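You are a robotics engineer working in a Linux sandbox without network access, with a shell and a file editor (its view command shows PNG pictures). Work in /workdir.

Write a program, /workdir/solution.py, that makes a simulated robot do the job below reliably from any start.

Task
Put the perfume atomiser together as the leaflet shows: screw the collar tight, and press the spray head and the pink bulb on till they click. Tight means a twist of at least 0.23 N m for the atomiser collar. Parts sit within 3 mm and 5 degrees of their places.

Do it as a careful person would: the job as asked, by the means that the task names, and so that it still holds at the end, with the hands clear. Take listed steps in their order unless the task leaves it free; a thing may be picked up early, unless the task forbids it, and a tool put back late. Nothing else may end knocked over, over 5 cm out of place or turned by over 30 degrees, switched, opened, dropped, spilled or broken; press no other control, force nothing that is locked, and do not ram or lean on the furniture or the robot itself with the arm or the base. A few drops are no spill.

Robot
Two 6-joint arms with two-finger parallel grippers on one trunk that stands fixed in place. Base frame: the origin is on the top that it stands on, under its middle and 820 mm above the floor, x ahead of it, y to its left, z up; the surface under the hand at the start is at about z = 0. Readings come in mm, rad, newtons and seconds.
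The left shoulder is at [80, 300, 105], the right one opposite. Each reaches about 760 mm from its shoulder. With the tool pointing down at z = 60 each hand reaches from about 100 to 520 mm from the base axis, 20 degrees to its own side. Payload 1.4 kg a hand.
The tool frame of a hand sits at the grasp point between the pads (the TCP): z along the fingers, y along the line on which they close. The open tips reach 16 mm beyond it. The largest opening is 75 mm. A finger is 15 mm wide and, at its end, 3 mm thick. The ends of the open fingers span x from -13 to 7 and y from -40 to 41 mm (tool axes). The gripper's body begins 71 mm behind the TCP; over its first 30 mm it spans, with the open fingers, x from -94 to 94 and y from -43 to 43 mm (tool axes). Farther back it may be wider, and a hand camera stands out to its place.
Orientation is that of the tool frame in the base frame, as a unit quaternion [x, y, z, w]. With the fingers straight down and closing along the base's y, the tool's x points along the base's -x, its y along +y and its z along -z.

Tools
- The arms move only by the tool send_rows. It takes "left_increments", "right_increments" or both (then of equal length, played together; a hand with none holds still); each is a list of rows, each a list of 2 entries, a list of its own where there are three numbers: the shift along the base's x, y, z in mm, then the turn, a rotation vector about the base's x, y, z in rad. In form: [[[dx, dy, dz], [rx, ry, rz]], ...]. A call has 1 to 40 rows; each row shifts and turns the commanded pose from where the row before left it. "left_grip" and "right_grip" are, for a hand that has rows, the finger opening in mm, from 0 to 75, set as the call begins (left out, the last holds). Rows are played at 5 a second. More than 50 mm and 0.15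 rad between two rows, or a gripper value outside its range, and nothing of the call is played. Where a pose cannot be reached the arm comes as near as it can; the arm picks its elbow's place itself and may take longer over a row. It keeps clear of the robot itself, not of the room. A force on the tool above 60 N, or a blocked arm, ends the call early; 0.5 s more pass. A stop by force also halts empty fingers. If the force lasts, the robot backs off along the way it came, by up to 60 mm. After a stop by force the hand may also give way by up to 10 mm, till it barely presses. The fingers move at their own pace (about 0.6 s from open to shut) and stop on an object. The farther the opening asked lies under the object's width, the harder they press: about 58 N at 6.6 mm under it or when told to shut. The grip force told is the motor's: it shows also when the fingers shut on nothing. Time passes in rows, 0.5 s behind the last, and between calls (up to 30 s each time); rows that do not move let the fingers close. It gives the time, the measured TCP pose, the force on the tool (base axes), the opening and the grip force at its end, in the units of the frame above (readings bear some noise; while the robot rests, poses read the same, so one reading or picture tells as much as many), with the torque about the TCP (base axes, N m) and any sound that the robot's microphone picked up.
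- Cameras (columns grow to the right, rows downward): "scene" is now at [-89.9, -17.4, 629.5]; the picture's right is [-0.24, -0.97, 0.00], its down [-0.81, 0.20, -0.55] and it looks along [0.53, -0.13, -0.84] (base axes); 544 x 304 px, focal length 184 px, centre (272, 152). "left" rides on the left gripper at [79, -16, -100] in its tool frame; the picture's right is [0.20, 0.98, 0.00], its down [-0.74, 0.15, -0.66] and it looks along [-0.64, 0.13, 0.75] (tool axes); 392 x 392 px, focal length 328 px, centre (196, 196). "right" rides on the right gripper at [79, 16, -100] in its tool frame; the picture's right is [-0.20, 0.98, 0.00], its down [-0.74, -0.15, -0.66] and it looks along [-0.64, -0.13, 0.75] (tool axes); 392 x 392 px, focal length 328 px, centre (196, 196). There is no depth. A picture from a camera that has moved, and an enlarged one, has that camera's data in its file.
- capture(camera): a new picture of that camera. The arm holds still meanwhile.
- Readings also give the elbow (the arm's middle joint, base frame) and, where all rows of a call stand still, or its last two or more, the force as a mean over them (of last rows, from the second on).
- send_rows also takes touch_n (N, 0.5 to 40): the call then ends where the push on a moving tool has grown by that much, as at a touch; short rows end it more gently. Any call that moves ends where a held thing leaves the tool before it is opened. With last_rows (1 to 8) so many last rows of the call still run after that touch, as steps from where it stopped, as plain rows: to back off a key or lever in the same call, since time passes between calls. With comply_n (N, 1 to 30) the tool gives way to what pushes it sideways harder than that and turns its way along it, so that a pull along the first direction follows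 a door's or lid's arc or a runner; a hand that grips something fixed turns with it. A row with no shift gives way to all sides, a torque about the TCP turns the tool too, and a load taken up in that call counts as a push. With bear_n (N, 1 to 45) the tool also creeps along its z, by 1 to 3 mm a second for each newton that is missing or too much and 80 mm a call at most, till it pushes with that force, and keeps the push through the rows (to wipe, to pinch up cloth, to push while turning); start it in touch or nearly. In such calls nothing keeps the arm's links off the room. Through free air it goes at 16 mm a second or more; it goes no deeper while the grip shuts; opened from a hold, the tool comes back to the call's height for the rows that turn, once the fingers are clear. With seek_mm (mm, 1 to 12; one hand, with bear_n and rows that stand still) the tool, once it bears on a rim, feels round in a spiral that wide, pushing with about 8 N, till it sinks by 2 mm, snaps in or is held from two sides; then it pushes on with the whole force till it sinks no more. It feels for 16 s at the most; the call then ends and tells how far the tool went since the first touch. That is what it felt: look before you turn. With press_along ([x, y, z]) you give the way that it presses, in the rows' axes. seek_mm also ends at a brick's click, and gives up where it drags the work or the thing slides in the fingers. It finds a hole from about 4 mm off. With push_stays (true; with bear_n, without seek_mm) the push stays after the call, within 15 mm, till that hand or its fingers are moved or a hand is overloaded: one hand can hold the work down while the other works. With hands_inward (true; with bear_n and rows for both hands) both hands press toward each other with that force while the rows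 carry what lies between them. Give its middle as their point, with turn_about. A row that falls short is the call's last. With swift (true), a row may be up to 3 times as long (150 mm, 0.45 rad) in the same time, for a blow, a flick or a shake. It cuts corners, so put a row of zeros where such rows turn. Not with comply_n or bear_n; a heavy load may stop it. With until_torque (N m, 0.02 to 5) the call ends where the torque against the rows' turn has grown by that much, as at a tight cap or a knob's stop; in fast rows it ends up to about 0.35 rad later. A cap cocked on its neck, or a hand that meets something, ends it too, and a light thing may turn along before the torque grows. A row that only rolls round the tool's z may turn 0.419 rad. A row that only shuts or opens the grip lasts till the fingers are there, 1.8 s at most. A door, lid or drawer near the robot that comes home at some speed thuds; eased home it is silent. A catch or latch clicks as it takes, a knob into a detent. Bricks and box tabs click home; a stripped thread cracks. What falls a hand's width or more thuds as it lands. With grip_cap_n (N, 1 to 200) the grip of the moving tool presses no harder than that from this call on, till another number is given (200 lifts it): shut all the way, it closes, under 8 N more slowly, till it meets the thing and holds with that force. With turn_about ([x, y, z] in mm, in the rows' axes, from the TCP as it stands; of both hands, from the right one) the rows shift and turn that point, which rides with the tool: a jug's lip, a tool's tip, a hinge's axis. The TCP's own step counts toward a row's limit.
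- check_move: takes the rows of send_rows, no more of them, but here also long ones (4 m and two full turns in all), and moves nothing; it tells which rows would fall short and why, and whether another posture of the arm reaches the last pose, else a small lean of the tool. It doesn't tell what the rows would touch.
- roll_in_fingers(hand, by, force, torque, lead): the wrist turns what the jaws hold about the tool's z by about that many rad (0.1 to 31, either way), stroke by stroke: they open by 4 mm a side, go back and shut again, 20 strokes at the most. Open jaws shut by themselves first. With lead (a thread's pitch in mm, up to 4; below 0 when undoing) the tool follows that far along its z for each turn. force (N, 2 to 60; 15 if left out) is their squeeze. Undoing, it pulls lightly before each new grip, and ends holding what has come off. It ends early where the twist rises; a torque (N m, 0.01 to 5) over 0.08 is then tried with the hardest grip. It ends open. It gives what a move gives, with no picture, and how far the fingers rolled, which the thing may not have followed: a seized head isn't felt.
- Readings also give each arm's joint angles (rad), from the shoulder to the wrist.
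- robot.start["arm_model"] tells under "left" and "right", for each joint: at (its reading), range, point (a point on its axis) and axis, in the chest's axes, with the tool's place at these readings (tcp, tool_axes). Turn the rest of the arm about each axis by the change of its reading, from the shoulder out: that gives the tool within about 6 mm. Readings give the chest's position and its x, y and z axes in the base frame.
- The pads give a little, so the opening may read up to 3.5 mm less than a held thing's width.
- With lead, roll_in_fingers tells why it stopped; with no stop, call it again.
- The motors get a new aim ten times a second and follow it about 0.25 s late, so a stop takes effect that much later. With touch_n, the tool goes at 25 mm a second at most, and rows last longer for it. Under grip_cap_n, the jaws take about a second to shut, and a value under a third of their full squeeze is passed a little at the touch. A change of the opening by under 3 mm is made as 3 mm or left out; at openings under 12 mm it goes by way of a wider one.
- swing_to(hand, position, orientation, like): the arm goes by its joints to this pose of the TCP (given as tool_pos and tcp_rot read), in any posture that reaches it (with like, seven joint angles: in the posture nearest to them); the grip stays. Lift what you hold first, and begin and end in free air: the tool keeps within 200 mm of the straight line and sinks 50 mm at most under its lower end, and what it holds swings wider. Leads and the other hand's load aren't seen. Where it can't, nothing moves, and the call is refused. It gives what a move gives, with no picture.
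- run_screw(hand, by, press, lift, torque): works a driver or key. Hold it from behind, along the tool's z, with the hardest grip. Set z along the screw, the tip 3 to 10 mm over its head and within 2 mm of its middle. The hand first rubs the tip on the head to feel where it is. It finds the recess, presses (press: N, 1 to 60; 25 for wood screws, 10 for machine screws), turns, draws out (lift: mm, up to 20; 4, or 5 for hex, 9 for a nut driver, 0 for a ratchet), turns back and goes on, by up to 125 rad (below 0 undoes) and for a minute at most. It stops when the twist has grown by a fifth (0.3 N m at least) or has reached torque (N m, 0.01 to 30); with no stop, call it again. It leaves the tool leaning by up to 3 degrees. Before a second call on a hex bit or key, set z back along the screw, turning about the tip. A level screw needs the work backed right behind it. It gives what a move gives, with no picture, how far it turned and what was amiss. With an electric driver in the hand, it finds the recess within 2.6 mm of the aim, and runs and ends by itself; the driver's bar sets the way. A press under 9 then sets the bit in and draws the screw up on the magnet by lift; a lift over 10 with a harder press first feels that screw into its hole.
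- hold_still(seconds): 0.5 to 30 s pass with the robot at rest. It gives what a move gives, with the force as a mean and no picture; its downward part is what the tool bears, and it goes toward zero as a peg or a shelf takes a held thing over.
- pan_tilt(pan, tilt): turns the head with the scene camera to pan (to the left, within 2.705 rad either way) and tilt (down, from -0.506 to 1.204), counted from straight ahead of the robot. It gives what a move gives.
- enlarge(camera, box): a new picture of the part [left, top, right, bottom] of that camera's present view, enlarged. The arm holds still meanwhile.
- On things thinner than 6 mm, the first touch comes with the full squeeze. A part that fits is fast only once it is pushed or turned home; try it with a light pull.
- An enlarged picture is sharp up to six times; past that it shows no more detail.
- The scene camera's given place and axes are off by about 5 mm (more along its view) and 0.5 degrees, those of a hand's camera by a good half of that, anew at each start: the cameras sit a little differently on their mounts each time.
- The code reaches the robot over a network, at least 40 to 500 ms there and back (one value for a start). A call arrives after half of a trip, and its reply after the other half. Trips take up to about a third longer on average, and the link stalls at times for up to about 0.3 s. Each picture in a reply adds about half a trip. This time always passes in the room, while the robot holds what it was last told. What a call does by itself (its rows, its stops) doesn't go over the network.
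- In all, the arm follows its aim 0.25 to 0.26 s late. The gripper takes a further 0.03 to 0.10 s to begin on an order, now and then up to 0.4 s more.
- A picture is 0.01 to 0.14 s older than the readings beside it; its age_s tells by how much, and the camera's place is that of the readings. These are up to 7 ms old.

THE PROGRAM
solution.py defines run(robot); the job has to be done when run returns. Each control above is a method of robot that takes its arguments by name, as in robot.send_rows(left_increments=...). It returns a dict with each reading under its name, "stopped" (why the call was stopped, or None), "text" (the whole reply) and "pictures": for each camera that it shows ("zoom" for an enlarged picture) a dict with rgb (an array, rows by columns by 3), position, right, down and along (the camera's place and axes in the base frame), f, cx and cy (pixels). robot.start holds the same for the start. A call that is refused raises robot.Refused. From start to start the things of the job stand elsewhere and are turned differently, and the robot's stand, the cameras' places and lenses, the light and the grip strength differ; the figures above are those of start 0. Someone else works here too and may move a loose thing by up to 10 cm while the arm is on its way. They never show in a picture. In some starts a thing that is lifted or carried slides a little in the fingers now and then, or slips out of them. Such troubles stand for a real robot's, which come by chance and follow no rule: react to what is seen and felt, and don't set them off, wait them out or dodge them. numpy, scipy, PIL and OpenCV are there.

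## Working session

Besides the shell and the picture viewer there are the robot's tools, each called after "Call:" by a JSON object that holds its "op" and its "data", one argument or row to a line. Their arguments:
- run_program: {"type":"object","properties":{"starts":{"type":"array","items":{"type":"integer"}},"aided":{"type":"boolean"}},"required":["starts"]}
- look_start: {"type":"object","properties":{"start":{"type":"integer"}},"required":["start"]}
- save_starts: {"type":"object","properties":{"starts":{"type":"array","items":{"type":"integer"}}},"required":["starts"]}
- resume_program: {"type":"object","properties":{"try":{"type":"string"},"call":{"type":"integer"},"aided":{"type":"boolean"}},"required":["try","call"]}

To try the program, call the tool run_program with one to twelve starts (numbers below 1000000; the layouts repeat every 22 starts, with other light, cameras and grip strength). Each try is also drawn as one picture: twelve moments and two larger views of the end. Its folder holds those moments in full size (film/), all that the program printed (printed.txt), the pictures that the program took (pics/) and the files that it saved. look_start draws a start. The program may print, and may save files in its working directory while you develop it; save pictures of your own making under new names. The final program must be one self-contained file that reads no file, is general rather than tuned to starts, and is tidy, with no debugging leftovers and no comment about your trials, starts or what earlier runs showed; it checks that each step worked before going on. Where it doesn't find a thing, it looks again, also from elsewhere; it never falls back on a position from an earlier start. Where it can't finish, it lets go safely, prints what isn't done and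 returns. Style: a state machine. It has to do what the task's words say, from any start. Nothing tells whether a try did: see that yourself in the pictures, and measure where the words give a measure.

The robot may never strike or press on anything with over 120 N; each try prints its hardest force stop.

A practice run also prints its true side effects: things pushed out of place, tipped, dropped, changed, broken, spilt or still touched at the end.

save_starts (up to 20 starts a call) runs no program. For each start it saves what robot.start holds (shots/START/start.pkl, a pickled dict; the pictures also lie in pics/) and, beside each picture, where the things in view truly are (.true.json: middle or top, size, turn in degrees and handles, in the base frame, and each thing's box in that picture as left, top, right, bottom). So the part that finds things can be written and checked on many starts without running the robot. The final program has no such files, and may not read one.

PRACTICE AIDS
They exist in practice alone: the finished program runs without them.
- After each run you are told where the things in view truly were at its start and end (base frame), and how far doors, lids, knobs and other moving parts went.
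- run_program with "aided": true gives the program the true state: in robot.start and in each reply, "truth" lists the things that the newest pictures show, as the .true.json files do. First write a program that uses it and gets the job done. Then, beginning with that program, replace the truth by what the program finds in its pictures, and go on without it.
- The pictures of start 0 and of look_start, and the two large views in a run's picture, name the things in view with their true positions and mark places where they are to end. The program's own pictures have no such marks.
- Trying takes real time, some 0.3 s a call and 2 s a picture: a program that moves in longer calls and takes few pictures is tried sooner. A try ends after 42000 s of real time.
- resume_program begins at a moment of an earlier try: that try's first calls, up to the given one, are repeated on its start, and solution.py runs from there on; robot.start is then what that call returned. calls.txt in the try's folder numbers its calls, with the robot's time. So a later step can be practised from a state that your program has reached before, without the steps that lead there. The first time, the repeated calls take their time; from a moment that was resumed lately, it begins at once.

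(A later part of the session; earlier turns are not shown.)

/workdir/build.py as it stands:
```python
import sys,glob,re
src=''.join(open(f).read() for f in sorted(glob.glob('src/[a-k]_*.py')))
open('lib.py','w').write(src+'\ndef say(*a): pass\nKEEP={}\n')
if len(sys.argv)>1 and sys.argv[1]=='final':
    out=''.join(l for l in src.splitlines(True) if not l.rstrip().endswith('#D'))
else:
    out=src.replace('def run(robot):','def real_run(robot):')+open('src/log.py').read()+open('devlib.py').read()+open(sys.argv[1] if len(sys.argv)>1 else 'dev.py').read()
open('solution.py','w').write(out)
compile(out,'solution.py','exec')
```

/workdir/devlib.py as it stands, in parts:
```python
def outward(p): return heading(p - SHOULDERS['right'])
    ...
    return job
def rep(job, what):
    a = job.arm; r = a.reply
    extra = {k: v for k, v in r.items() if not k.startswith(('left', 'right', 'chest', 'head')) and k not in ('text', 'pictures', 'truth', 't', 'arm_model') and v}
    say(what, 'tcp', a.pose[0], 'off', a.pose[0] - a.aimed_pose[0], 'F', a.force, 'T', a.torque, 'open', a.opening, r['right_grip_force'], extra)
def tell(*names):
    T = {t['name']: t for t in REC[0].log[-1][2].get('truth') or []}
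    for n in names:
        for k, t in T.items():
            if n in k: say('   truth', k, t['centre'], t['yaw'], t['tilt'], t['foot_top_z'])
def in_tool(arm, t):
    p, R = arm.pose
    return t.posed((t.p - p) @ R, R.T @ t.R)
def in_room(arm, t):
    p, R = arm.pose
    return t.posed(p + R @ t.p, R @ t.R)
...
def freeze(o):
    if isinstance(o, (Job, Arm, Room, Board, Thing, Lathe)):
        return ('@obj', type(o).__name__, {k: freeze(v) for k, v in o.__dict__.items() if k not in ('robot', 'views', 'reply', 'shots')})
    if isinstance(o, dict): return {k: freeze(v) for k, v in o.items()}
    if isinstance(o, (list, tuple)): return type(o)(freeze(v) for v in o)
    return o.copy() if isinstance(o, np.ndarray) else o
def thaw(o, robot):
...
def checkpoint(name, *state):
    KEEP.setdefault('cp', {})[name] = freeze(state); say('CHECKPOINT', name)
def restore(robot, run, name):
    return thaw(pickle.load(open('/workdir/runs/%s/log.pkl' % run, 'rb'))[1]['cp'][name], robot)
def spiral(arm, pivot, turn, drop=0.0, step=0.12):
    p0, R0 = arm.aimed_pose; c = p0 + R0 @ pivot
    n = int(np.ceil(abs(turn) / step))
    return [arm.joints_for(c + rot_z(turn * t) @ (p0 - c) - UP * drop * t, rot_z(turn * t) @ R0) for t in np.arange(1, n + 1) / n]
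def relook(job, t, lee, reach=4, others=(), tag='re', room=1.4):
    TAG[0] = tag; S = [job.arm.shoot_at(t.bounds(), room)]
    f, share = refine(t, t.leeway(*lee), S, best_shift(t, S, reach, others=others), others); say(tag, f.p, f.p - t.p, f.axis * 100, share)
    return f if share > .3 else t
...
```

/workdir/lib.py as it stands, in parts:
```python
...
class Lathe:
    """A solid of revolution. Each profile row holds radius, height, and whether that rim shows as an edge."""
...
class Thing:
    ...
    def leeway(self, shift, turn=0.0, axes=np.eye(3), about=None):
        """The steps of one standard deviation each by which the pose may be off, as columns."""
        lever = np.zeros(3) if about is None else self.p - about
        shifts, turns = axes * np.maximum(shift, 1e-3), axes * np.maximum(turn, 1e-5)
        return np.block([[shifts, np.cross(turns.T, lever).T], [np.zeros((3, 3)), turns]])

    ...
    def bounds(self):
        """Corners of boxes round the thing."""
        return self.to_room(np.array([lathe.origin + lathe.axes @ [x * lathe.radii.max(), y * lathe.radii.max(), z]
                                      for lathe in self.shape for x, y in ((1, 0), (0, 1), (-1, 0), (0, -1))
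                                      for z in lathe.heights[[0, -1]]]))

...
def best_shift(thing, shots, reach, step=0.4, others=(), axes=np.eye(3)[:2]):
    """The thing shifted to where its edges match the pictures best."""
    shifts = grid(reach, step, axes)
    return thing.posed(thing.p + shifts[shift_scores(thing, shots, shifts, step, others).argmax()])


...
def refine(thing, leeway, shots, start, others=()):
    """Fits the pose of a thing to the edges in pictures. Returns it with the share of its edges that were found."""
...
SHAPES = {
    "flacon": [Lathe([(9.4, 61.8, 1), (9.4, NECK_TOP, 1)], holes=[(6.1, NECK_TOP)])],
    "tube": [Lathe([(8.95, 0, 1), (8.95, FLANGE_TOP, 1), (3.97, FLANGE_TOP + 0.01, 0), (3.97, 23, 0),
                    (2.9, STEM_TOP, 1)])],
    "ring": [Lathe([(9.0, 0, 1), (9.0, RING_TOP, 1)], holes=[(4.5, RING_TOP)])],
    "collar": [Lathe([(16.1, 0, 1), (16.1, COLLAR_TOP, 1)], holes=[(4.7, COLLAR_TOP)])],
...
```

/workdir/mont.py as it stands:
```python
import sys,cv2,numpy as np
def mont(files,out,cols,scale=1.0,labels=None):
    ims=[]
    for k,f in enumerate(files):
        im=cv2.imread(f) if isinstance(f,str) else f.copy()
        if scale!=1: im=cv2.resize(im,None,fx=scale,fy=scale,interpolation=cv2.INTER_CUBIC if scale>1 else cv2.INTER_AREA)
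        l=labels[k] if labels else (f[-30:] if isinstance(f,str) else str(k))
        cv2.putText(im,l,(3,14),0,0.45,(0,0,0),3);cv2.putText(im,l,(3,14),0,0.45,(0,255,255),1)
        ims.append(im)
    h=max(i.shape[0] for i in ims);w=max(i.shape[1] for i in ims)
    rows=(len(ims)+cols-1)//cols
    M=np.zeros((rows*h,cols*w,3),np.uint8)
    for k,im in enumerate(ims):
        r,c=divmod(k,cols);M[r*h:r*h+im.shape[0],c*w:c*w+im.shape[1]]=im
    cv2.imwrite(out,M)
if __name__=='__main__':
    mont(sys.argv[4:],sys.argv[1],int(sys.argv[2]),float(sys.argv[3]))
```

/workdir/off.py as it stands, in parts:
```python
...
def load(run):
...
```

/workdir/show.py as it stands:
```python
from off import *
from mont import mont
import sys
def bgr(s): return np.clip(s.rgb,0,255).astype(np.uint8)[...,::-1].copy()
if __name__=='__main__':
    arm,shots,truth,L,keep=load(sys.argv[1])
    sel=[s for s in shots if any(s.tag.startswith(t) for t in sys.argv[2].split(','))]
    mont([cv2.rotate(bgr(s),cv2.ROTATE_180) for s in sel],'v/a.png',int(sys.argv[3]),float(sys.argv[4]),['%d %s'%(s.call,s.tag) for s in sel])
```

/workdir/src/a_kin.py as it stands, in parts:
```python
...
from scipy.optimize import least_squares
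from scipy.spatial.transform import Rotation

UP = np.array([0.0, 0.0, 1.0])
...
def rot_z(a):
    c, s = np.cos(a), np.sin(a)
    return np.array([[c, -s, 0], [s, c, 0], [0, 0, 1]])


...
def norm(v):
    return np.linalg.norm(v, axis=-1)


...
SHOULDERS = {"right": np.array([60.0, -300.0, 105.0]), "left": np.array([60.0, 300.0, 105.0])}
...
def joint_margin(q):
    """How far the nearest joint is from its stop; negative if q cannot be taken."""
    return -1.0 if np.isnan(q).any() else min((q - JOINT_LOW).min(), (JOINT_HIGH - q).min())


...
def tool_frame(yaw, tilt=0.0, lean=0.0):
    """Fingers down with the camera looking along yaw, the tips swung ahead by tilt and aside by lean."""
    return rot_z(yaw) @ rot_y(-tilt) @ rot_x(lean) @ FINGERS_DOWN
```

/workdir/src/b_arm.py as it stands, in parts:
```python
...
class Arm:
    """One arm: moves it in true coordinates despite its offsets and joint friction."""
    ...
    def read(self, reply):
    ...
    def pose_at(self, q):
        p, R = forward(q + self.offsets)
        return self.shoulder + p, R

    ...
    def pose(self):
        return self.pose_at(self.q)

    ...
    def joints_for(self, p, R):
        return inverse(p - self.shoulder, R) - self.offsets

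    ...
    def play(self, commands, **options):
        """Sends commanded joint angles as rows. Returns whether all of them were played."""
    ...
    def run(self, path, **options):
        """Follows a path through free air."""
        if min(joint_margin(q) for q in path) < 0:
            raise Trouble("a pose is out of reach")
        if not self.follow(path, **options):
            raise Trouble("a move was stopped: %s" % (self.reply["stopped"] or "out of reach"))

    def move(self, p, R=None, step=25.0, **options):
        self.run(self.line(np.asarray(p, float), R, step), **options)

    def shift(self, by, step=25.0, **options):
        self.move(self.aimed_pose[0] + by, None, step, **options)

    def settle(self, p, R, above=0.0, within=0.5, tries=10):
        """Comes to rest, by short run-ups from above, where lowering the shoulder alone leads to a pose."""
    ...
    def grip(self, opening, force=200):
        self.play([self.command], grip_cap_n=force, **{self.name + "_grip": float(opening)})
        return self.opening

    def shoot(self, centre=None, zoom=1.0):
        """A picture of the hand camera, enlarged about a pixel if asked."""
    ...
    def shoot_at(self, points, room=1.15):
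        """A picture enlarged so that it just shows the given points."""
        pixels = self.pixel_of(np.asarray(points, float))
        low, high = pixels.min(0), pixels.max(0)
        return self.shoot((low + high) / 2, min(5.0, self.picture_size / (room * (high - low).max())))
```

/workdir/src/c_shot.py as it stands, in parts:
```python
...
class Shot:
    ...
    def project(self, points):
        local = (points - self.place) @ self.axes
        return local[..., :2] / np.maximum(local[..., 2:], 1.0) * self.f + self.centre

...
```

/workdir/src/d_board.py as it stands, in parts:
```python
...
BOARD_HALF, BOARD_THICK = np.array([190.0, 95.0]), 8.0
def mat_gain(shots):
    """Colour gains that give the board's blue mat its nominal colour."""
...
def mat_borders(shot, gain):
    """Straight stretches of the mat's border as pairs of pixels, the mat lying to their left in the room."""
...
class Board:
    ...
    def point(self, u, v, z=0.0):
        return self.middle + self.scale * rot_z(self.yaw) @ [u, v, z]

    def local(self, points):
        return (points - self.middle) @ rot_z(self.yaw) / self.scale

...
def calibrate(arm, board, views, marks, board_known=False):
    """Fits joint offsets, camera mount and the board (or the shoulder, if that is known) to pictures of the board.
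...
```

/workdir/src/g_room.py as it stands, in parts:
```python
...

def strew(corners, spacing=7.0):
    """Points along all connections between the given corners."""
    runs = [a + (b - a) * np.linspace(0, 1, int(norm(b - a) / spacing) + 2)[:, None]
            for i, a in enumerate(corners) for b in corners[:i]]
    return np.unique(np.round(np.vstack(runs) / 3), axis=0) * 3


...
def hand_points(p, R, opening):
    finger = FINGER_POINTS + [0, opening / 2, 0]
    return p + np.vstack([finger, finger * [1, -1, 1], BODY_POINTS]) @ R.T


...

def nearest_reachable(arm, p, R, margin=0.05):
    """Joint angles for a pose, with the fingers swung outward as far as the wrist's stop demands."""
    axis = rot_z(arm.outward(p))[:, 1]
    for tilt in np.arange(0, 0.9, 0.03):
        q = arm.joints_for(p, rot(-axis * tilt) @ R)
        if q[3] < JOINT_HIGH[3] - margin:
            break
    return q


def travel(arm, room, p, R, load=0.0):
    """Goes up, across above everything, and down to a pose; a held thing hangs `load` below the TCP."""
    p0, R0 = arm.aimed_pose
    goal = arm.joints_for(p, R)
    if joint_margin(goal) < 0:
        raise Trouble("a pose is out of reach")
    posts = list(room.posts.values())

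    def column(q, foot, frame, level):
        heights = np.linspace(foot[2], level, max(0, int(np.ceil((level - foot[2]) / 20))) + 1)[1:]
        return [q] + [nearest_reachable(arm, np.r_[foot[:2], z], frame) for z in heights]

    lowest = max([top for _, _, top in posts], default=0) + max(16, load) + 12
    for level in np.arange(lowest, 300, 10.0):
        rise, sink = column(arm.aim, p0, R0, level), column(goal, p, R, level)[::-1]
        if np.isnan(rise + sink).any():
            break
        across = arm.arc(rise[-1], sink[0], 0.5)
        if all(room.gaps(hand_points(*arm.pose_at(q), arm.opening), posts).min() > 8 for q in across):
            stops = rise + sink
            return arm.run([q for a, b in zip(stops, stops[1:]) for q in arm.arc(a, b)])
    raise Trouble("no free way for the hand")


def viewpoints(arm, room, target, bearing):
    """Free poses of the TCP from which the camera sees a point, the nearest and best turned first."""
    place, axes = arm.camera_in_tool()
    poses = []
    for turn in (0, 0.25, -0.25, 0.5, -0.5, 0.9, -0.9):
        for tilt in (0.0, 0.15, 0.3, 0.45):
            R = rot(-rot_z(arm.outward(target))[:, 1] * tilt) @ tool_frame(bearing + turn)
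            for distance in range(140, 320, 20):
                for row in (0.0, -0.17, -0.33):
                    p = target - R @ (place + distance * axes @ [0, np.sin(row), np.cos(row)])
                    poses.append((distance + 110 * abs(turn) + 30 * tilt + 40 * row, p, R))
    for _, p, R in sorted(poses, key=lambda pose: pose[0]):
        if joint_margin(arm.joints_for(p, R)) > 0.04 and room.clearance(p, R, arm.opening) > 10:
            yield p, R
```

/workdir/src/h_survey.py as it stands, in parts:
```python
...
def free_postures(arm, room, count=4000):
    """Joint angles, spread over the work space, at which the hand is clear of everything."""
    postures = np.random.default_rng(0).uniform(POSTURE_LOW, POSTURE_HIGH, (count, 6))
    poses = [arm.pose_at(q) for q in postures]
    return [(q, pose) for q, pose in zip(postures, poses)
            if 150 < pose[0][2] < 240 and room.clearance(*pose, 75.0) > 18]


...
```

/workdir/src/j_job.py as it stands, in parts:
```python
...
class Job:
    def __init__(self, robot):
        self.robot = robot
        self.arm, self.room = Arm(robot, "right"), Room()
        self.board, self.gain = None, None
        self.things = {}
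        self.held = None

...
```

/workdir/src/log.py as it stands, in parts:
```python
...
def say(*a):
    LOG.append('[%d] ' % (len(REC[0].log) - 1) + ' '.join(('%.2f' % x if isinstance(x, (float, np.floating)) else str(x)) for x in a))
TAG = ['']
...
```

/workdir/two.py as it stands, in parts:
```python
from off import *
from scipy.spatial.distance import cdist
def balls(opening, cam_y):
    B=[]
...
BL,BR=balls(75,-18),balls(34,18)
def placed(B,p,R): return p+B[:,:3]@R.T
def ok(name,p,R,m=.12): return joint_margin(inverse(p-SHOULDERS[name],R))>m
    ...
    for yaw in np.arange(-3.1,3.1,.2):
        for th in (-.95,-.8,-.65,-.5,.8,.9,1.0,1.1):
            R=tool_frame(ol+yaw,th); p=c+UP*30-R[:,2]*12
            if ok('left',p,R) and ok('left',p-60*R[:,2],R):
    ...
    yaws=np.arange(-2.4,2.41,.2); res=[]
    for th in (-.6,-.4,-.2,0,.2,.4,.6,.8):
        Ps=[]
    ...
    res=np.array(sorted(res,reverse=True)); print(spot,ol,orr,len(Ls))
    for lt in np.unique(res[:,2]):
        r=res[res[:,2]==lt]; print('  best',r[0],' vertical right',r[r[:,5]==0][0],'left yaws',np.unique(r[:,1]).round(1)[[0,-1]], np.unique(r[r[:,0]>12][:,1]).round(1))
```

```bash
cd /workdir && python3 - <<'E'
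s=open('two.py').read()
s=s.replace("for th in (-.6,-.4,-.2,0,.2,.4,.6,.8):","for th in (-1.2,-1,-.8,-.6,1,1.2):").replace("(-.95,-.8,-.65,-.5,.8,.9,1.0,1.1)","(.85,.95)").replace("c+UP*30-R[:,2]*12","c+UP*34-R[:,2]*14")
a=s.index("    for lt in np.unique")
s=s[:a]+'''    for lt in np.unique(res[:,2]):
      for th in np.unique(res[:,5]):
        r=res[(res[:,2]==lt)&(res[:,5]==th)]
        if r[0,0]>15: print('  best',r[0], np.unique(r[r[:,0]>25][:,1]).round(1))
'''
open('two.py','w').write(s)
E
python3 two.py; python3 show.py 012_start3 flacon 4 .85
```

```text
(250, -50) -1.073453610448074 0.9209258773829491 28
  best [15.3   0.1   0.95 17.55 -1.9  -0.8 ] []
(260, -160) -1.1606689862534056 0.6107259643892087 24
  best [15.15 -0.3   0.95 17.55 -2.1  -1.  ] []
  best [15.07 -0.3   0.95 17.55 -2.1  -0.8 ] []
  best [15.11 -0.7   0.95 17.55  0.7   1.2 ] []
(340, -130) -0.9936041129214357 0.5456550545269917 24
  best [15.43 -0.7   0.95 17.55  0.9   1.2 ] []
(190, -30) -1.1955255039389394 1.1220729827841756 28
  best [15.18  0.1   0.95 17.55  0.9   1.2 ] []
```

View /workdir/v/a.png

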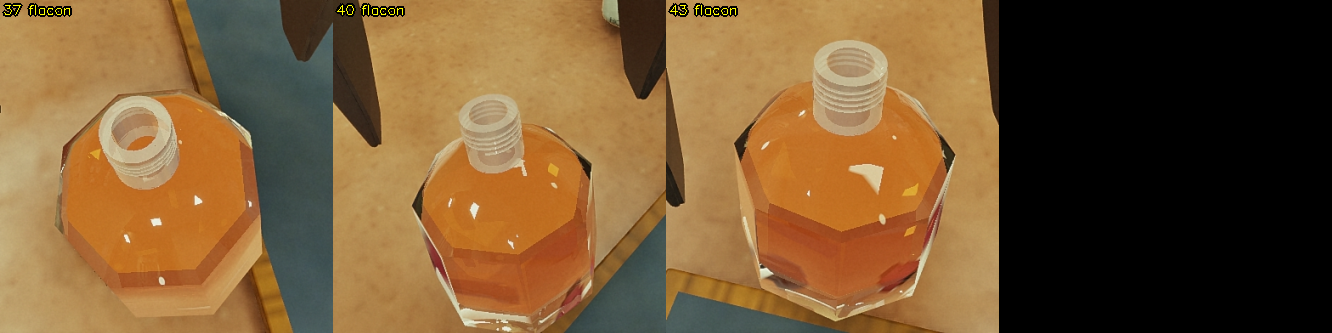

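```bash
cd /workdir && cat > t.py <<'E'
from two import *
BL=balls(64,-18); BR=balls(44,18); c=np.zeros(3)
np.set_printoptions(precision=0)
rel=np.arange(-1.5,1.51,.25); print('rel*100',rel*100)
for lt,h,back in ((.95,36,12),(1.0,38,12),(1.05,40,14)):
    R=tool_frame(0,lt); P=placed(BL,c+UP*h-R[:,2]*back,R); print('left',lt,'low',(P[:,2]-BL[:,3]).min().round())
    for th in (-.2,-.35,-.5,-.65,-.8):
        g=[];f=[]
        for y in rel:
            R=tool_frame(y,th); Q=placed(BR,c+UP*78-R[:,2]*9,R); d=(cdist(P,Q)-BL[:,3:]-BR[:,3]).min(0); g.append(d[BR[:,2]<-40].min()); f.append(d[BR[:,2]>=-40].min())
        print(th,np.array(g),np.array(f))
for spot in ((250,-50),(260,-160),(340,-130),(190,-30),(370,-200),(150,20)):
    c=np.r_[spot,0.]; print(spot)
    for th in (-.35,-.5,-.65):
        print('  ',th,''.join('x' if all(ok('right',c+UP*z-tool_frame(y,th)[:,2]*9,tool_frame(y,th),.1) for z in (78,115)) else '.' for y in np.arange(-2,.5,.1)))
    print('   left ',''.join('x' if all(ok('left',c+UP*z-tool_frame(y,1)[:,2]*9,tool_frame(y,1),.1) for z in (38,150)) else '.' for y in np.arange(-2,.5,.1)))
E
python3 t.py
```

```text
rel*100 [-150. -125. -100.  -75.  -50.  -25.    0.   25.   50.   75.  100.  125.  150.]
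left 0.95 low 18.0
-0.2 [-22. -21. -20. -14. -10.  -2.   6.  -2. -10. -14. -20. -21. -22.] [-19. -16. -11.  -6.  -2.   2.   6.   2.  -2.  -6. -11. -16. -19.]
-0.35 [-18. -21. -20. -14.  -4.   5.  14.   5.  -4. -14. -20. -21. -18.] [-15. -18. -12.  -6.  -1.   4.   7.   4.  -1.  -6. -12. -18. -15.]
-0.5 [-20. -20. -19.  -8.   2.  12.  22.  12.   2.  -8. -19. -20. -20.] [-17. -18. -13.  -6.   2.   5.   8.   5.   2.  -6. -13. -18. -17.]
-0.65 [-22. -18. -10.   0.  10.  20.  30.  20.  10.   0. -10. -18. -22.] [-18. -17. -13.  -4.   2.   5.   7.   5.   2.  -4. -13. -17. -18.]
-0.8 [-23. -15.  -6.   6.  17.  28.  37.  28.  17.   6.  -6. -15. -23.] [-17. -17. -11.  -2.   3.   6.   7.   6.   3.  -2. -11. -17. -17.]
left 1.0 low 13.0
-0.2 [-22. -22. -18. -12.  -6.   2.  11.   2.  -6. -12. -18. -22. -22.] [-16. -16.  -9.  -4.  -0.   5.   7.   5.  -0.  -4.  -9. -16. -16.]
-0.35 [-21. -24. -18. -10.   0.  10.  19.  10.   0. -10. -18. -24. -21.] [-15. -16.  -9.  -4.   2.   5.   7.   5.   2.  -4.  -9. -16. -15.]
-0.5 [-20. -24. -14.  -3.   8.  17.  27.  17.   8.  -3. -14. -24. -20.] [-19. -15.  -9.  -3.   4.   6.   8.   6.   4.  -3.  -9. -15. -19.]
-0.65 [-21. -15.  -6.   5.  15.  25.  35.  25.  15.   5.  -6. -15. -21.] [-20. -15.  -9.  -0.   4.   6.   8.   6.   4.  -0.  -9. -15. -20.]
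-0.8 [-20. -14.  -3.   9.  21.  32.  42.  32.  21.   9.  -3. -14. -20.] [-18. -15.  -7.  -0.   4.   7.   8.   7.   4.  -0.  -7. -15. -18.]
left 1.05 low 8.0
-0.2 [-21. -18. -12.  -8.   0.   9.  17.   9.   0.  -8. -12. -18. -21.] [-21. -11.  -4.  -0.   3.   6.   8.   6.   3.  -0.  -4. -11. -21.]
-0.35 [-19. -18. -13.  -3.   7.  17.  26.  17.   7.  -3. -13. -18. -19.] [-16. -11.  -5.   0.   6.   7.   8.   7.   6.   0.  -5. -11. -16.]
-0.5 [-21. -19.  -8.   4.  14.  24.  34.  24.  14.   4.  -8. -19. -21.] [-15. -11.  -5.   2.   6.   7.   8.   7.   6.   2.  -5. -11. -15.]
-0.65 [-23. -12.  -2.  10.  21.  32.  41.  32.  21.  10.  -2. -12. -23.] [-15. -10.  -4.   3.   6.   7.   8.   7.   6.   3.  -4. -10. -15.]
-0.8 [-21. -10.   2.  14.  26.  37.  47.  37.  26.  14.   2. -10. -21.] [-14. -10.  -4.   3.   6.   7.   8.   7.   6.   3.  -4. -10. -14.]
(250, -50)
   -0.35 .......xxxxxxxxx.........
   -0.5 .......xxxxxxxx..........
   -0.65 ......xxxxxxxx...........
   left  xxxxxxxxxxxxxxxxxxxxxxx..
(260, -160)
   -0.35 ...xxxxxxxxxxx...........
   -0.5 ...xxxxxxxxx.............
   -0.65 ..xxxxxxxxx..............
   left  xxxxxxxxxxxxxxxxxxxxx....
(340, -130)
   -0.35 ....xxxxxxxx.............
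   -0.5 ...xxxxxxxx..............
   -0.65 ...xxxxxxx...............
   left  xxxxxxxxxxxxxxxxxxxxxx...
(190, -30)
   -0.35 .........xxxxxxxxx.......
   -0.5 .........xxxxxxxx........
   -0.65 ........xxxxxxxx.........
   left  xxxxxxxxxxxxxxxxxxxxx....
(370, -200)
   -0.35 .xxxxxxxxx...............
   -0.5 .xxxxxxxx................
   -0.65 .xxxxxxx.................
   left  .xxxxxxxxxxxxxxxxxx......
(150, 20)
   -0.35 ...........xxxxxxxx......
   -0.5 ...........xxxxxxx.......
   -0.65 ..........xxxxxxxx.......
   left  xxxxxxxxxxxxxxxxxxxx.....
```

```bash
cd /workdir && python3 - <<'E'
s=open('src/g_room.py').read()
a=s.index('def strew'); b=s.index('def nearest_reachable')
s=s[:a]+'''FINGER_BALLS = np.array([
    (x, thick / 2, z, thick / 2)
    for z, back, front, thick in ((14.5, -4, 3, 3), (8, -7, 3, 4.5), (0, -11, 3, 6), (-12, -19, 2, 9),
                                  (-24, -28, 1, 13), (-36, -38, 0, 17), (-48, -50, -2, 21), (-60, -72, -3, 24))
    for x in np.linspace(back, front, int((front - back) / max(0.7 * thick, 5)) + 2)])
BODY_BALLS = np.array(
    [(x, y, -80, 12) for x in np.linspace(-83, -1, 6) for y in np.linspace(-33, 33, 5)]
    + [(-44, 0, -110, 34), (-44, 0, -135, 34), (-44, 0, -166, 46), (-44, 0, -230, 60), (88, 18, -110, 17)]
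    + [(x, 3 + x / 6, -120 + x / 9, 7) for x in range(-10, 75, 10)])


def hand_balls(arm, p, R, opening):
    """Centres and radii of balls that fill the gripper and its camera."""
    finger = FINGER_BALLS + [0, opening / 2, 0, 0]
    balls = np.vstack([finger, finger * [1, -1, 1, 1], BODY_BALLS * [1, np.sign(arm.camera_place[1]), 1, 1]])
    return p + balls[:, :3] @ R.T, balls[:, 3]


class Room:
    """What a hand has to keep clear of: upright posts on the board, the clutter round it, and the robot."""

    CLUTTER_TOP = 120.0
    ROBOT = [(SHOULDERS["right"], 88.0, 260.0), (SHOULDERS["left"], 88.0, 260.0), (np.zeros(2), 80.0, 700.0)]

    def __init__(self, arms):
        self.arms = arms
        self.board = None
        self.posts = {}

    def gaps(self, points, posts):
        """Distance of each point to the nearest of the posts or to the clutter."""
        x, y, z = points.T
        gap = z - self.CLUTTER_TOP
        if self.board:
            u, v, _ = self.board.local(points).T * self.board.scale
            half = BOARD_HALF * self.board.scale
            gap = np.maximum(gap, np.minimum(half[1] + 42 - v, half[0] + 100 - np.abs(u)))
        for middle, radius, top in posts:
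            gap = np.minimum(gap, np.maximum(np.hypot(x - middle[0], y - middle[1]) - radius, z - top))
        return gap

    def clearance(self, arm, p, R, opening, without=()):
        """How near a hand at this pose comes to anything but what is named."""
        centres, radii = hand_balls(arm, p, R, opening)
        posts = [post for name, post in self.posts.items() if name not in without]
        gaps = self.gaps(centres, posts + ([] if "robot" in without else self.ROBOT))
        for other in self.arms:
            if other is not arm and other.name not in without and norm(other.pose[0] - p) < 400:
                there, sizes = hand_balls(other, *other.pose, other.opening)
                gaps = np.minimum(gaps, (cdist(centres, there) - sizes).min(1) - 15)
        return (gaps - radii).min()


'''+s[b:]
s=s.replace("room.gaps(hand_points(*arm.pose_at(q), arm.opening), posts).min() > 8",'room.clearance(arm, *arm.pose_at(q), arm.opening, ["robot"]) > 8')
s=s.replace("room.clearance(p, R","room.clearance(arm, p, R")
s=s.replace("def viewpoints(arm, room, target, bearing):","def viewpoints(arm, room, target, bearing, nearest=140, least_tilt=0.0):").replace("for tilt in (0.0, 0.15, 0.3, 0.45):","for tilt in least_tilt + np.array([0.0, 0.15, 0.3, 0.45]):").replace("range(140, 320, 20)","range(nearest, nearest + 180, 20)")
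open('src/g_room.py','w').write(s)
def sub(f, *pairs):
    s=open(f).read()
    for a,b in pairs:
        assert a in s,(f,a)
        s=s.replace(a,b)
    open(f,'w').write(s)
sub('src/a_kin.py',('from scipy.spatial.tr','from scipy.spatial.distance import cdist\nfrom scipy.spatial.tr'))
sub('src/h_survey.py',('room.clearance(*pose','room.clearance(arm, *pose'))
sub('src/j_job.py',('self.arm, self.room = Arm(robot, "right"), Room()','self.arm, self.left = Arm(robot, "right"), Arm(robot, "left")\n        self.room = Room([self.arm, self.left])'))
sub('devlib.py',('room.clearance(p, R','room.clearance(arm, p, R'),("'reply', 'shots')","'reply', 'shots', 'arms')"),
 ("    return thaw(pickle.load(open('/workdir/runs/%s/log.pkl' % run, 'rb'))[1]['cp'][name], robot)","""    state = thaw(pickle.load(open('/workdir/runs/%s/log.pkl' % run, 'rb'))[1]['cp'][name], robot); job = state[0]
    if not hasattr(job, 'left'):
        class F: start = pickle.load(open('/workdir/runs/016_start1/log.pkl', 'rb'))[0][0][2]
        job.left = Arm(F, 'left'); job.left.robot = robot; job.left.read(robot.start)
    job.room.arms = [job.arm, job.left]
    return state"""),
 ("def rep(job, what):\n    a = job.arm;","def rep(job, what, a=None):\n    a = a or job.arm;"),("r['right_grip_force']","r[a.name + '_grip_force']"))
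E
cat > dev6.py <<'E'
def dev(robot):
    job, held, tube = restore(robot, '023_start1', 's6'); arm, left, room = job.arm, job.left, job.room; s = job.board.scale; z0 = job.board.middle[2]
    c = in_room(arm, held); c.R = np.eye(3); c.shape = SHAPES['collar'] + [Lathe([(3.97, 19, 0), (3.97, 33.6, 0), (2.9, 36.6, 1)])]
    room.posts.update(flacon=(c.p, 33 * s, z0 + 60 * s), neck=(c.p, 17, z0 + 105 * s)); del room.posts['collar']
    arm.grip(52); arm.shift(UP * 40)
    yaw = arm.outward(c.p) - 1.95
    R = tool_frame(yaw + .3, -.65); grasp = c.point(10) - 9 * R[:, 2]
    travel(arm, room, np.array([280., -300, 150]), tool_frame(-1.2, 0))
    views, marks = [], []
    for turn, tilt in ((-.6, .15), (.6, .3), (0, .65)):
        travel(left, room, *next(viewpoints(left, room, c.point(0), left.outward(c.p) + turn, 200, tilt)))
        TAG[0] = 'left'; shot = left.shoot(); views.append((shot, mat_borders(shot, job.gain)))
    job.gain = mat_gain([v[0] for v in views])
    for v in views: v[0].cache = {}
    views = [(v[0], mat_borders(v[0], job.gain)) for v in views]; say([len(v[1]) for v in views])
    _, mis = calibrate(left, job.board, views, [], True); say('cal', mis, left.offsets * 1e3, left.shoulder)
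    for shot, _ in views:
        f, share = refine(c, c.leeway(8.0), [shot], best_shift(c, [shot], 25, 1.0)); say('mark', share, f.p - c.p)
        pt = f.point(12)
        if share > .4: marks.append((shot, job.board.local(c.point(12)), shot.project(pt), norm(pt - shot.place) / s))
    _, mis = calibrate(left, job.board, views, marks, True); say('cal', mis, left.offsets * 1e3, left.shoulder, left.mount_shift)
    RL = tool_frame(yaw, 1.0); pl = c.point(38 - 68) - 10 * RL[:, 2]
    travel(left, room, pl + 60 * UP, RL)
    S = [left.shoot_at(c.bounds(), 2)]; f, share = refine(c, c.leeway(4.0), S, best_shift(c, S, 8, .5, axes=S[0].axes.T[:2])); say('hover', share, f.p - c.p); tell('flacon')
    pl += f.p - c.p
    left.move(pl + 20 * UP, RL, step=10); left.settle(pl, RL, above=18, within=1.2); rep(job, 'L above', left)
    left.move(pl, RL, step=5); rep(job, 'L at', left); left.shoot(); tell('flacon')
    left.grip(0, 35); rep(job, 'L grip', left); left.shoot(); tell('flacon')
    travel(arm, room, grasp - 70 * R[:, 2], R)
    arm.move(grasp - 35 * R[:, 2], R, step=10)
    c = relook(job, c, ([3, 3, 1], .002), 6); grasp = c.point(10) - 9 * R[:, 2]
    arm.move(grasp, R, step=8); arm.settle(grasp, R, within=1); rep(job, 'R at')
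    held = in_tool(arm, c); arm.grip(0, 200); rep(job, 'R grip'); TAG[0] = 'two'; arm.shoot(); left.shoot(); tell('flacon', 'collar')
    arm.play([arm.command]); checkpoint('two', job, held)
    for k in range(6):
        arm.run(spiral(arm, held.p, -.1, 0, .05)); rep(job, 'twist'); left.read(arm.reply); say('    left', left.force, left.torque)
        TAG[0] = 'x'; arm.shoot(); tell('flacon', 'collar')
E
python3 build.py dev6.py
```

```text
(no output)
```

Call:
{"op": "resume_program", "data": {
  "try": "023_start1",
  "call": 236,
  "aided": true
}}

```text
start 1: the program ran to its end; ended at 469 s after 22 calls; force stops 0; side effects: atom flacon is still touched; picture: runs/027_start1/film.png
truly, at the start (base frame, mm): cut glass flacon middle [269.0, -51.0, 39.0], turned -136.0 degrees; atomiser collar middle [374.0, -251.0, 10.0], turned -177.0 degrees; atomiser bulb middle [300.0, -358.0, 38.0], turned -90.0 degrees; hair dryer switch middle [365.0, 291.0, 40.0], turned to -0.0 degrees (shut 0.0, open 50.0); hot roller middle [372.0, 348.0, 22.0], turned 90.0 degrees; hair dryer middle [348.0, 258.0, 28.0], turned -90.0 degrees; roller heater lid middle [537.0, 244.0, 94.0], turned to -0.0 degrees (shut 0.0, open 95.0); nail lamp button middle [561.0, -246.0, 101.0], slid to -0.0 (shut 0.0, open 3.0); roller heater switch middle [468.0, 169.0, 21.0], turned to -0.0 degrees (shut 0.0, open 50.0); atomiser parts board middle [306.0, -210.0, 27.0], turned -90.0 degrees; roller heater middle [538.0, 244.0, 27.0], turned -90.0 degrees; cleaner start button middle [445.0, 439.0, 17.0], slid to -0.0 (shut 0.0, open 3.0); nail lamp middle [541.0, -191.0, 45.0], turned -90.0 degrees; curling wand cord middle [557.0, -417.0, 41.0]; toothbrush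 charger middle [567.0, -371.0, 9.0], turned -90.0 degrees; hair dryer cord middle [584.0, 391.0, 48.0]
truly, at the end (base frame, mm): cut glass flacon middle [266.0, -42.0, 39.0], turned -163.0 degrees; dip tube middle [266.0, -42.0, 62.0], turned -106.0 degrees; atomiser collar middle [266.0, -42.0, 78.0], turned 30.0 degrees; spray head middle [269.0, -288.0, 26.0], turned -90.0 degrees; atomiser bulb middle [304.0, -355.0, 38.0], turned -90.0 degrees; atomiser parts board middle [307.0, -207.0, 27.0], turned -89.0 degrees; curling wand switch middle [293.0, -503.0, 37.0], turned to -0.0 degrees (shut 0.0, open 50.0); wide middle drawer middle [98.0, 71.0, -111.0], slid to 0.0 (shut 0.0, open 240.0); wax warmer middle [529.0, 19.0, 30.0], turned -90.0 degrees; rechargeable cell middle [398.0, -503.0, 1.0], turned -70.0 degrees; curling wand middle [299.0, -603.0, 11.0], turned -90.0 degrees; hair dryer middle [348.0, 258.0, 28.0], turned -90.0 degrees; nail lamp button middle [561.0, -246.0, 101.0], slid to -0.0 (shut 0.0, open 3.0); curling wand cord middle [557.0, -417.0, 41.0]; roller drawer middle [103.0, -431.0, -129.0], slid to 0.0 (shut 0.0, open 240.0); nail lamp middle [541.0, -191.0, 45.0], turned -90.0 degrees
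truly, parts that move: hair dryer switch turns from 0 (shut) to 50 (open) degrees: -0 at the start, -0 to -0 on the way, -0 at the end; roller heater lid turns from 0 (shut) to 95 (open) degrees: -0 at the start, -0 to -0 on the way, -0 at the end; nail lamp button slides from 0 (shut) to 3 (open) mm: -0 at the start, -0 to -0 on the way, -0 at the end; roller heater switch turns from 0 (shut) to 50 (open) degrees: -0 at the start, -0 to -0 on the way, -0 at the end; cleaner start button slides from 0 (shut) to 3 (open) mm: -0 at the start, -0 to -0 on the way, -0 at the end; ultrasonic cleaner lid turns from 0 (shut) to 100 (open) degrees: -0 at the start, -0 to -0 on the way, -0 at the end; wide middle drawer slides from 0 (shut) to 240 (open) mm: 0 at the start, 0 to 0 on the way, 0 at the end; roller drawer slides from 0 (shut) to 240 (open) mm: 0 at the start, 0 to 0 on the way, 0 at the end
Traceback (most recent call last):
  File "solution.py", line 1011, in run
    try: dev(rec)
         ~~~^^^^^
  File "solution.py", line 1166, in dev
    travel(arm, room, grasp - 70 * R[:, 2], R)
    ~~~~~~^^^^^^^^^^^^^^^^^^^^^^^^^^^^^^^^^^^^
  File "solution.py", line 846, in travel
    raise Trouble("a pose is out of reach")
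<run_path>.Trouble: a pose is out of reach
```

```bash
cd /workdir && ./sy; rm -f v/a.png; python3 show.py 027 left,two,re 5 .7
```

```text
[10] [3, 2, 3]
[10] cal 0.22 [ -2.56 12.73 12.96 22.62 -43.52 46.92] [ 78.89 298.76 103.96]
[10] mark 0.79 [ 1.86 -6.5 -1.28]
[10] mark 0.86 [ 1.74 -4.19 -0.5 ]
[10] mark 0.78 [ 2.46 -6.67 -0.69]
[10] cal 1.40 [-25.48 -17.33 8.6 36.64 -50.59 37.28] [ 85.57 305.81 95.71] [-2.91 -2.05 -0.22]
[12] hover 0.65 [-0.26 0.67 0.04]
[12] flacon [264, -44, 39] -164 0 [0, 79]
[18] L above tcp [278.14 -30.64 56.25] off [ 1.39 -0.34 0.87] F [-1.1 -1.4 3.2] T [0.09 0.04 0.08] open 74.90 0.10
[19] L at tcp [277.38 -27.7 38.6 ] off [1.84 0.52 0.47] F [ 0. -0.1 3. ] T [0.07 0.06 0.02] open 74.90 0
[20] flacon [264, -44, 39] -164 0 [0, 79]
[21] L grip tcp [277.08 -27.91 37.73] off [ 1.54 0.32 -0.4 ] F [ 0. -0.3 1.8] T [0.02 0.03 0.03] open 62.30 35.40
[22] flacon [266, -42, 39] -163 0 [0, 79]
[22] Traceback (most recent call last):
 File "solution.py", line 1011, in run
 try: dev(rec)
 ~~~^^^^^
 File "solution.py", line 1166, in dev
 travel(arm, room, grasp - 70 * R[:, 2], R)
 ~~~~~~^^^^^^^^^^^^^^^^^^^^^^^^^^^^^^^^^^^^
 File "solution.py", line 846, in travel
 raise Trouble("a pose is out of reach")
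<run_path>.Trouble: a pose is out of reach
```

View /workdir/v/a.png

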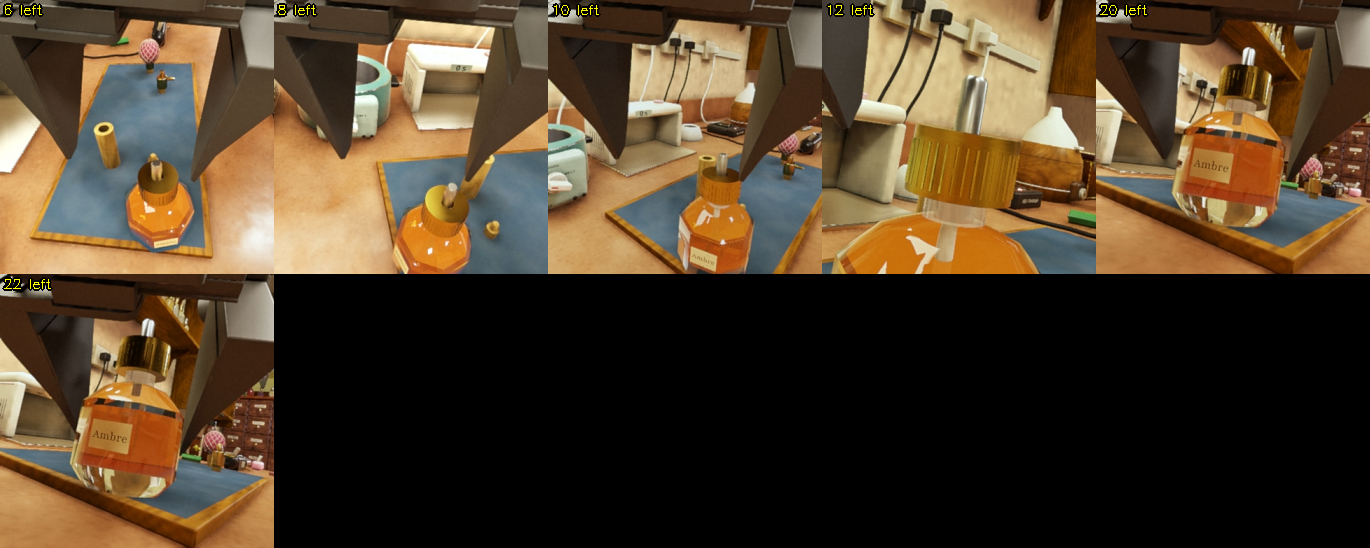

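```bash
cd /workdir && python3 - <<'E'
s=open('dev6.py').read()
s=s.replace("""    yaw = arm.outward(c.p) - 1.95
""","""    def poses(yaw):
        R = tool_frame(yaw + .3, -.65); R2 = tool_frame(yaw - .3, -.65); g = c.point(10) - 9 * R[:, 2]
        return [(g + rot_z(yaw + .3) @ [22, 0, 32], R), (g, R), (c.point(10) - 9 * R2[:, 2], R2)]
    ys = arm.outward(c.p) + np.arange(-2.4, -1.4, .05); m = np.array([min(joint_margin(arm.joints_for(*p)) for p in poses(y)) for y in ys]); say(m)
    yaw = ys[m.argmax()]; say('yaw', yaw, yaw - arm.outward(c.p))
""")
a=s.index("    for shot, _ in views:"); b=s.index("    RL =")
s=s[:a]+"""    S = [v[0] for v in views]; f, share = refine(c, c.leeway(8.0), S, best_shift(c, S, 25, 1.0)); say('collar', share, f.p - c.p)
    left.shoulder = left.shoulder - (f.p - c.p)
"""+s[b:]
s=s.replace("""    travel(arm, room, grasp - 70 * R[:, 2], R)
    arm.move(grasp - 35 * R[:, 2], R, step=10)
""","""    travel(arm, room, *poses(yaw)[0])
""")
open('dev6.py','w').write(s)
E
python3 build.py dev6.py
```

```text
(no output)
```

Call:
{"op": "resume_program", "data": {
  "try": "023_start1",
  "call": 236,
  "aided": true
}}

```text
start 1: the program ran to its end; ended at 497 s after 46 calls; force stops 0; side effects: atom flacon is still touched; atom collar is still touched; picture: runs/028_start1/film.png
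truly, at the start (base frame, mm): cut glass flacon middle [269.0, -51.0, 39.0], turned -136.0 degrees; atomiser collar middle [374.0, -251.0, 10.0], turned -177.0 degrees; atomiser bulb middle [300.0, -358.0, 38.0], turned -90.0 degrees; hair dryer switch middle [365.0, 291.0, 40.0], turned to -0.0 degrees (shut 0.0, open 50.0); hot roller middle [372.0, 348.0, 22.0], turned 90.0 degrees; hair dryer middle [348.0, 258.0, 28.0], turned -90.0 degrees; roller heater lid middle [537.0, 244.0, 94.0], turned to -0.0 degrees (shut 0.0, open 95.0); nail lamp button middle [561.0, -246.0, 101.0], slid to -0.0 (shut 0.0, open 3.0); roller heater switch middle [468.0, 169.0, 21.0], turned to -0.0 degrees (shut 0.0, open 50.0); atomiser parts board middle [306.0, -210.0, 27.0], turned -90.0 degrees; roller heater middle [538.0, 244.0, 27.0], turned -90.0 degrees; cleaner start button middle [445.0, 439.0, 17.0], slid to -0.0 (shut 0.0, open 3.0); nail lamp middle [541.0, -191.0, 45.0], turned -90.0 degrees; curling wand cord middle [557.0, -417.0, 41.0]; toothbrush charger middle [567.0, -371.0, 9.0], turned -90.0 degrees; hair dryer cord middle [584.0, 391.0, 48.0]
truly, at the end (base frame, mm): cut glass flacon middle [258.0, -47.0, 40.0], turned -168.0 degrees; dip tube middle [258.0, -47.0, 63.0], turned -113.0 degrees; sealing ring middle [257.0, -47.0, 83.0], turned -80.0 degrees; atomiser collar middle [257.0, -47.0, 78.0], turned 3.0 degrees; spray head middle [269.0, -288.0, 26.0], turned -90.0 degrees; atomiser bulb middle [304.0, -355.0, 38.0], turned -90.0 degrees; atomiser parts board middle [307.0, -207.0, 27.0], turned -89.0 degrees; wide middle drawer middle [98.0, 71.0, -111.0], slid to 0.0 (shut 0.0, open 240.0); wax warmer middle [529.0, 19.0, 30.0], turned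 -90.0 degrees; hair dryer middle [348.0, 258.0, 28.0], turned -90.0 degrees; nail lamp middle [541.0, -191.0, 45.0], turned -90.0 degrees; roller heater middle [538.0, 244.0, 27.0], turned -90.0 degrees; roller heater lid middle [537.0, 244.0, 94.0], turned to -0.0 degrees (shut 0.0, open 95.0); nail lamp cord middle [659.0, -112.0, 74.0]; hot roller middle [372.0, 348.0, 22.0], turned 90.0 degrees; wax warmer cord middle [657.0, 91.0, 76.0]
truly, parts that move: hair dryer switch turns from 0 (shut) to 50 (open) degrees: -0 at the start, -0 to -0 on the way, -0 at the end; roller heater lid turns from 0 (shut) to 95 (open) degrees: -0 at the start, -0 to -0 on the way, -0 at the end; nail lamp button slides from 0 (shut) to 3 (open) mm: -0 at the start, -0 to -0 on the way, -0 at the end; roller heater switch turns from 0 (shut) to 50 (open) degrees: -0 at the start, -0 to -0 on the way, -0 at the end; cleaner start button slides from 0 (shut) to 3 (open) mm: -0 at the start, -0 to -0 on the way, -0 at the end; ultrasonic cleaner lid turns from 0 (shut) to 100 (open) degrees: -0 at the start, -0 to -0 on the way, -0 at the end; wide middle drawer slides from 0 (shut) to 240 (open) mm: 0 at the start, 0 to 0 on the way, 0 at the end; roller drawer slides from 0 (shut) to 240 (open) mm: 0 at the start, 0 to 0 on the way, 0 at the end
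```

```bash
cd /workdir && ./sy; rm -f v/a.png; python3 show.py 028 two,re 5 .8
```

```text
[2] [-0.53 -0.46 -0.39 -0.32 -0.25 -0.17 -0.1 -0.03 0.04 0.06 0.02 -0.03 -0.07 -0.11 -0.15 -0.2 -0.24 -0.28 -0.33 -0.37]
[2] yaw -1.07 -1.95
[10] [4, 2, 3]
[10] cal 0.19 [ -1.52 4.66 13.07 30.36 -39.96 49.41] [ 79.99 298.27 102.34]
[10] collar 0.68 [ 1.83 -3.96 0.19]
[12] hover 0.78 [ 0.24 -1.59 0.3 ]
[12] flacon [264, -44, 39] -164 0 [0, 79]
[20] L above tcp [277.91 -34.44 55.61] off [ 0.47 -1.68 -0.03] F [-0.6 -0.3 3.2] T [0.06 0.06 0.04] open 74.90 0.10
[21] L at tcp [277.29 -32.02 41.21] off [ 1.26 -1.53 2.83] F [-1. -0.5 2.1] T [0.09 0.02 0.06] open 74.90 0.20
[22] flacon [264, -44, 39] -164 0 [0, 79]
[23] L grip tcp [277.1 -32.11 41.22] off [ 1.06 -1.63 2.83] F [-0.3 0.8 1.6] T [-0.04 0.01 0.03] open 62.30 36
[24] flacon [265, -43, 39] -163 0 [0, 79]
[26] re [281.39 -38.21 63.63] [ 1.53 -1.82 0.74] [ 0.08 0.03 100. ] 0.86
[30] R at tcp [284.56 -41.83 80.77] off [-0.73 0.19 -0.05] F [ 2.2 -0.8 1.6] T [0.04 0.04 0.02] open 51.70 0
[31] R grip tcp [285.23 -40.9 79.8 ] off [-0.06 1.11 -1.03] F [ 1.7 -1.6 3.2] T [ 0.07 -0.01 0.05] open 29.60 59.20
[33] flacon [265, -43, 39] -163 0 [0, 79]
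[33] collar [265, -43, 78] 29 0 [68, 87]
[34] CHECKPOINT two
[35] twist tcp [283.97 -42.21 79.78] off [-0.95 0.09 -1.04] F [5.3 0.8 1.6] T [0. 0.02 0.25] open 29.60 58.70
[35] left [0. 0.8 2.3] [-0.01 -0.02 -0.18]
[36] flacon [263, -44, 40] -165 1 [0, 79]
[36] collar [263, -44, 78] 25 1 [68, 88]
[37] twist tcp [283.17 -42.64 79.73] off [-1.34 -0.08 -1.09] F [ 6. -0.5 1.6] T [-0.07 0.12 0.46] open 29.60 58.90
[37] left [-1.4 1.9 3. ] [-0.08 -0.08 -0.36]
[38] flacon [263, -44, 40] -165 1 [0, 79]
[38] collar [262, -45, 78] 19 1 [68, 88]
[39] twist tcp [280.68 -44.04 80.03] off [-3.41 -1.27 -0.79] F [4.7 0.1 1.4] T [-0.13 0.04 0.52] open 29.60 59.80
[39] left [0.1 2.5 2.5] [ 0.04 -0.07 -0.5 ]
[40] flacon [260, -46, 40] -167 1 [0, 79]
[40] collar [260, -46, 78] 14 1 [68, 88]
[41] twist tcp [278.88 -45.09 80.3 ] off [-4.88 -2.11 -0.64] F [ 3.9 -0.6 1.9] T [-0.13 0.04 0.67] open 29.60 59.50
[41] left [0.1 0.6 1.6] [-0.04 -0.07 -0.71]
[42] flacon [259, -47, 40] -168 1 [0, 80]
[42] collar [258, -47, 78] 9 1 [68, 88]
[43] twist tcp [277.12 -45.61 80.73] off [-6.18 -2.5 -0.21] F [ 3.5 -3.2 1. ] T [0.06 0.14 0.84] open 29.60 58.30
[43] left [1.1 2.3 3.2] [-0.11 -0.09 -0.86]
[44] flacon [258, -47, 40] -168 1 [0, 80]
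[44] collar [257, -47, 78] 4 1 [68, 88]
[45] twist tcp [275.71 -44.54 80.9 ] off [-7.12 -1.35 -0.05] F [ 4. -2.7 2.3] T [-0.05 0.08 0.85] open 30.40 59.10
[45] left [-0.5 2.9 2.5] [-0.04 -0.05 -0.93]
[46] flacon [258, -47, 40] -168 1 [0, 80]
[46] collar [257, -47, 78] 3 1 [68, 88]
```

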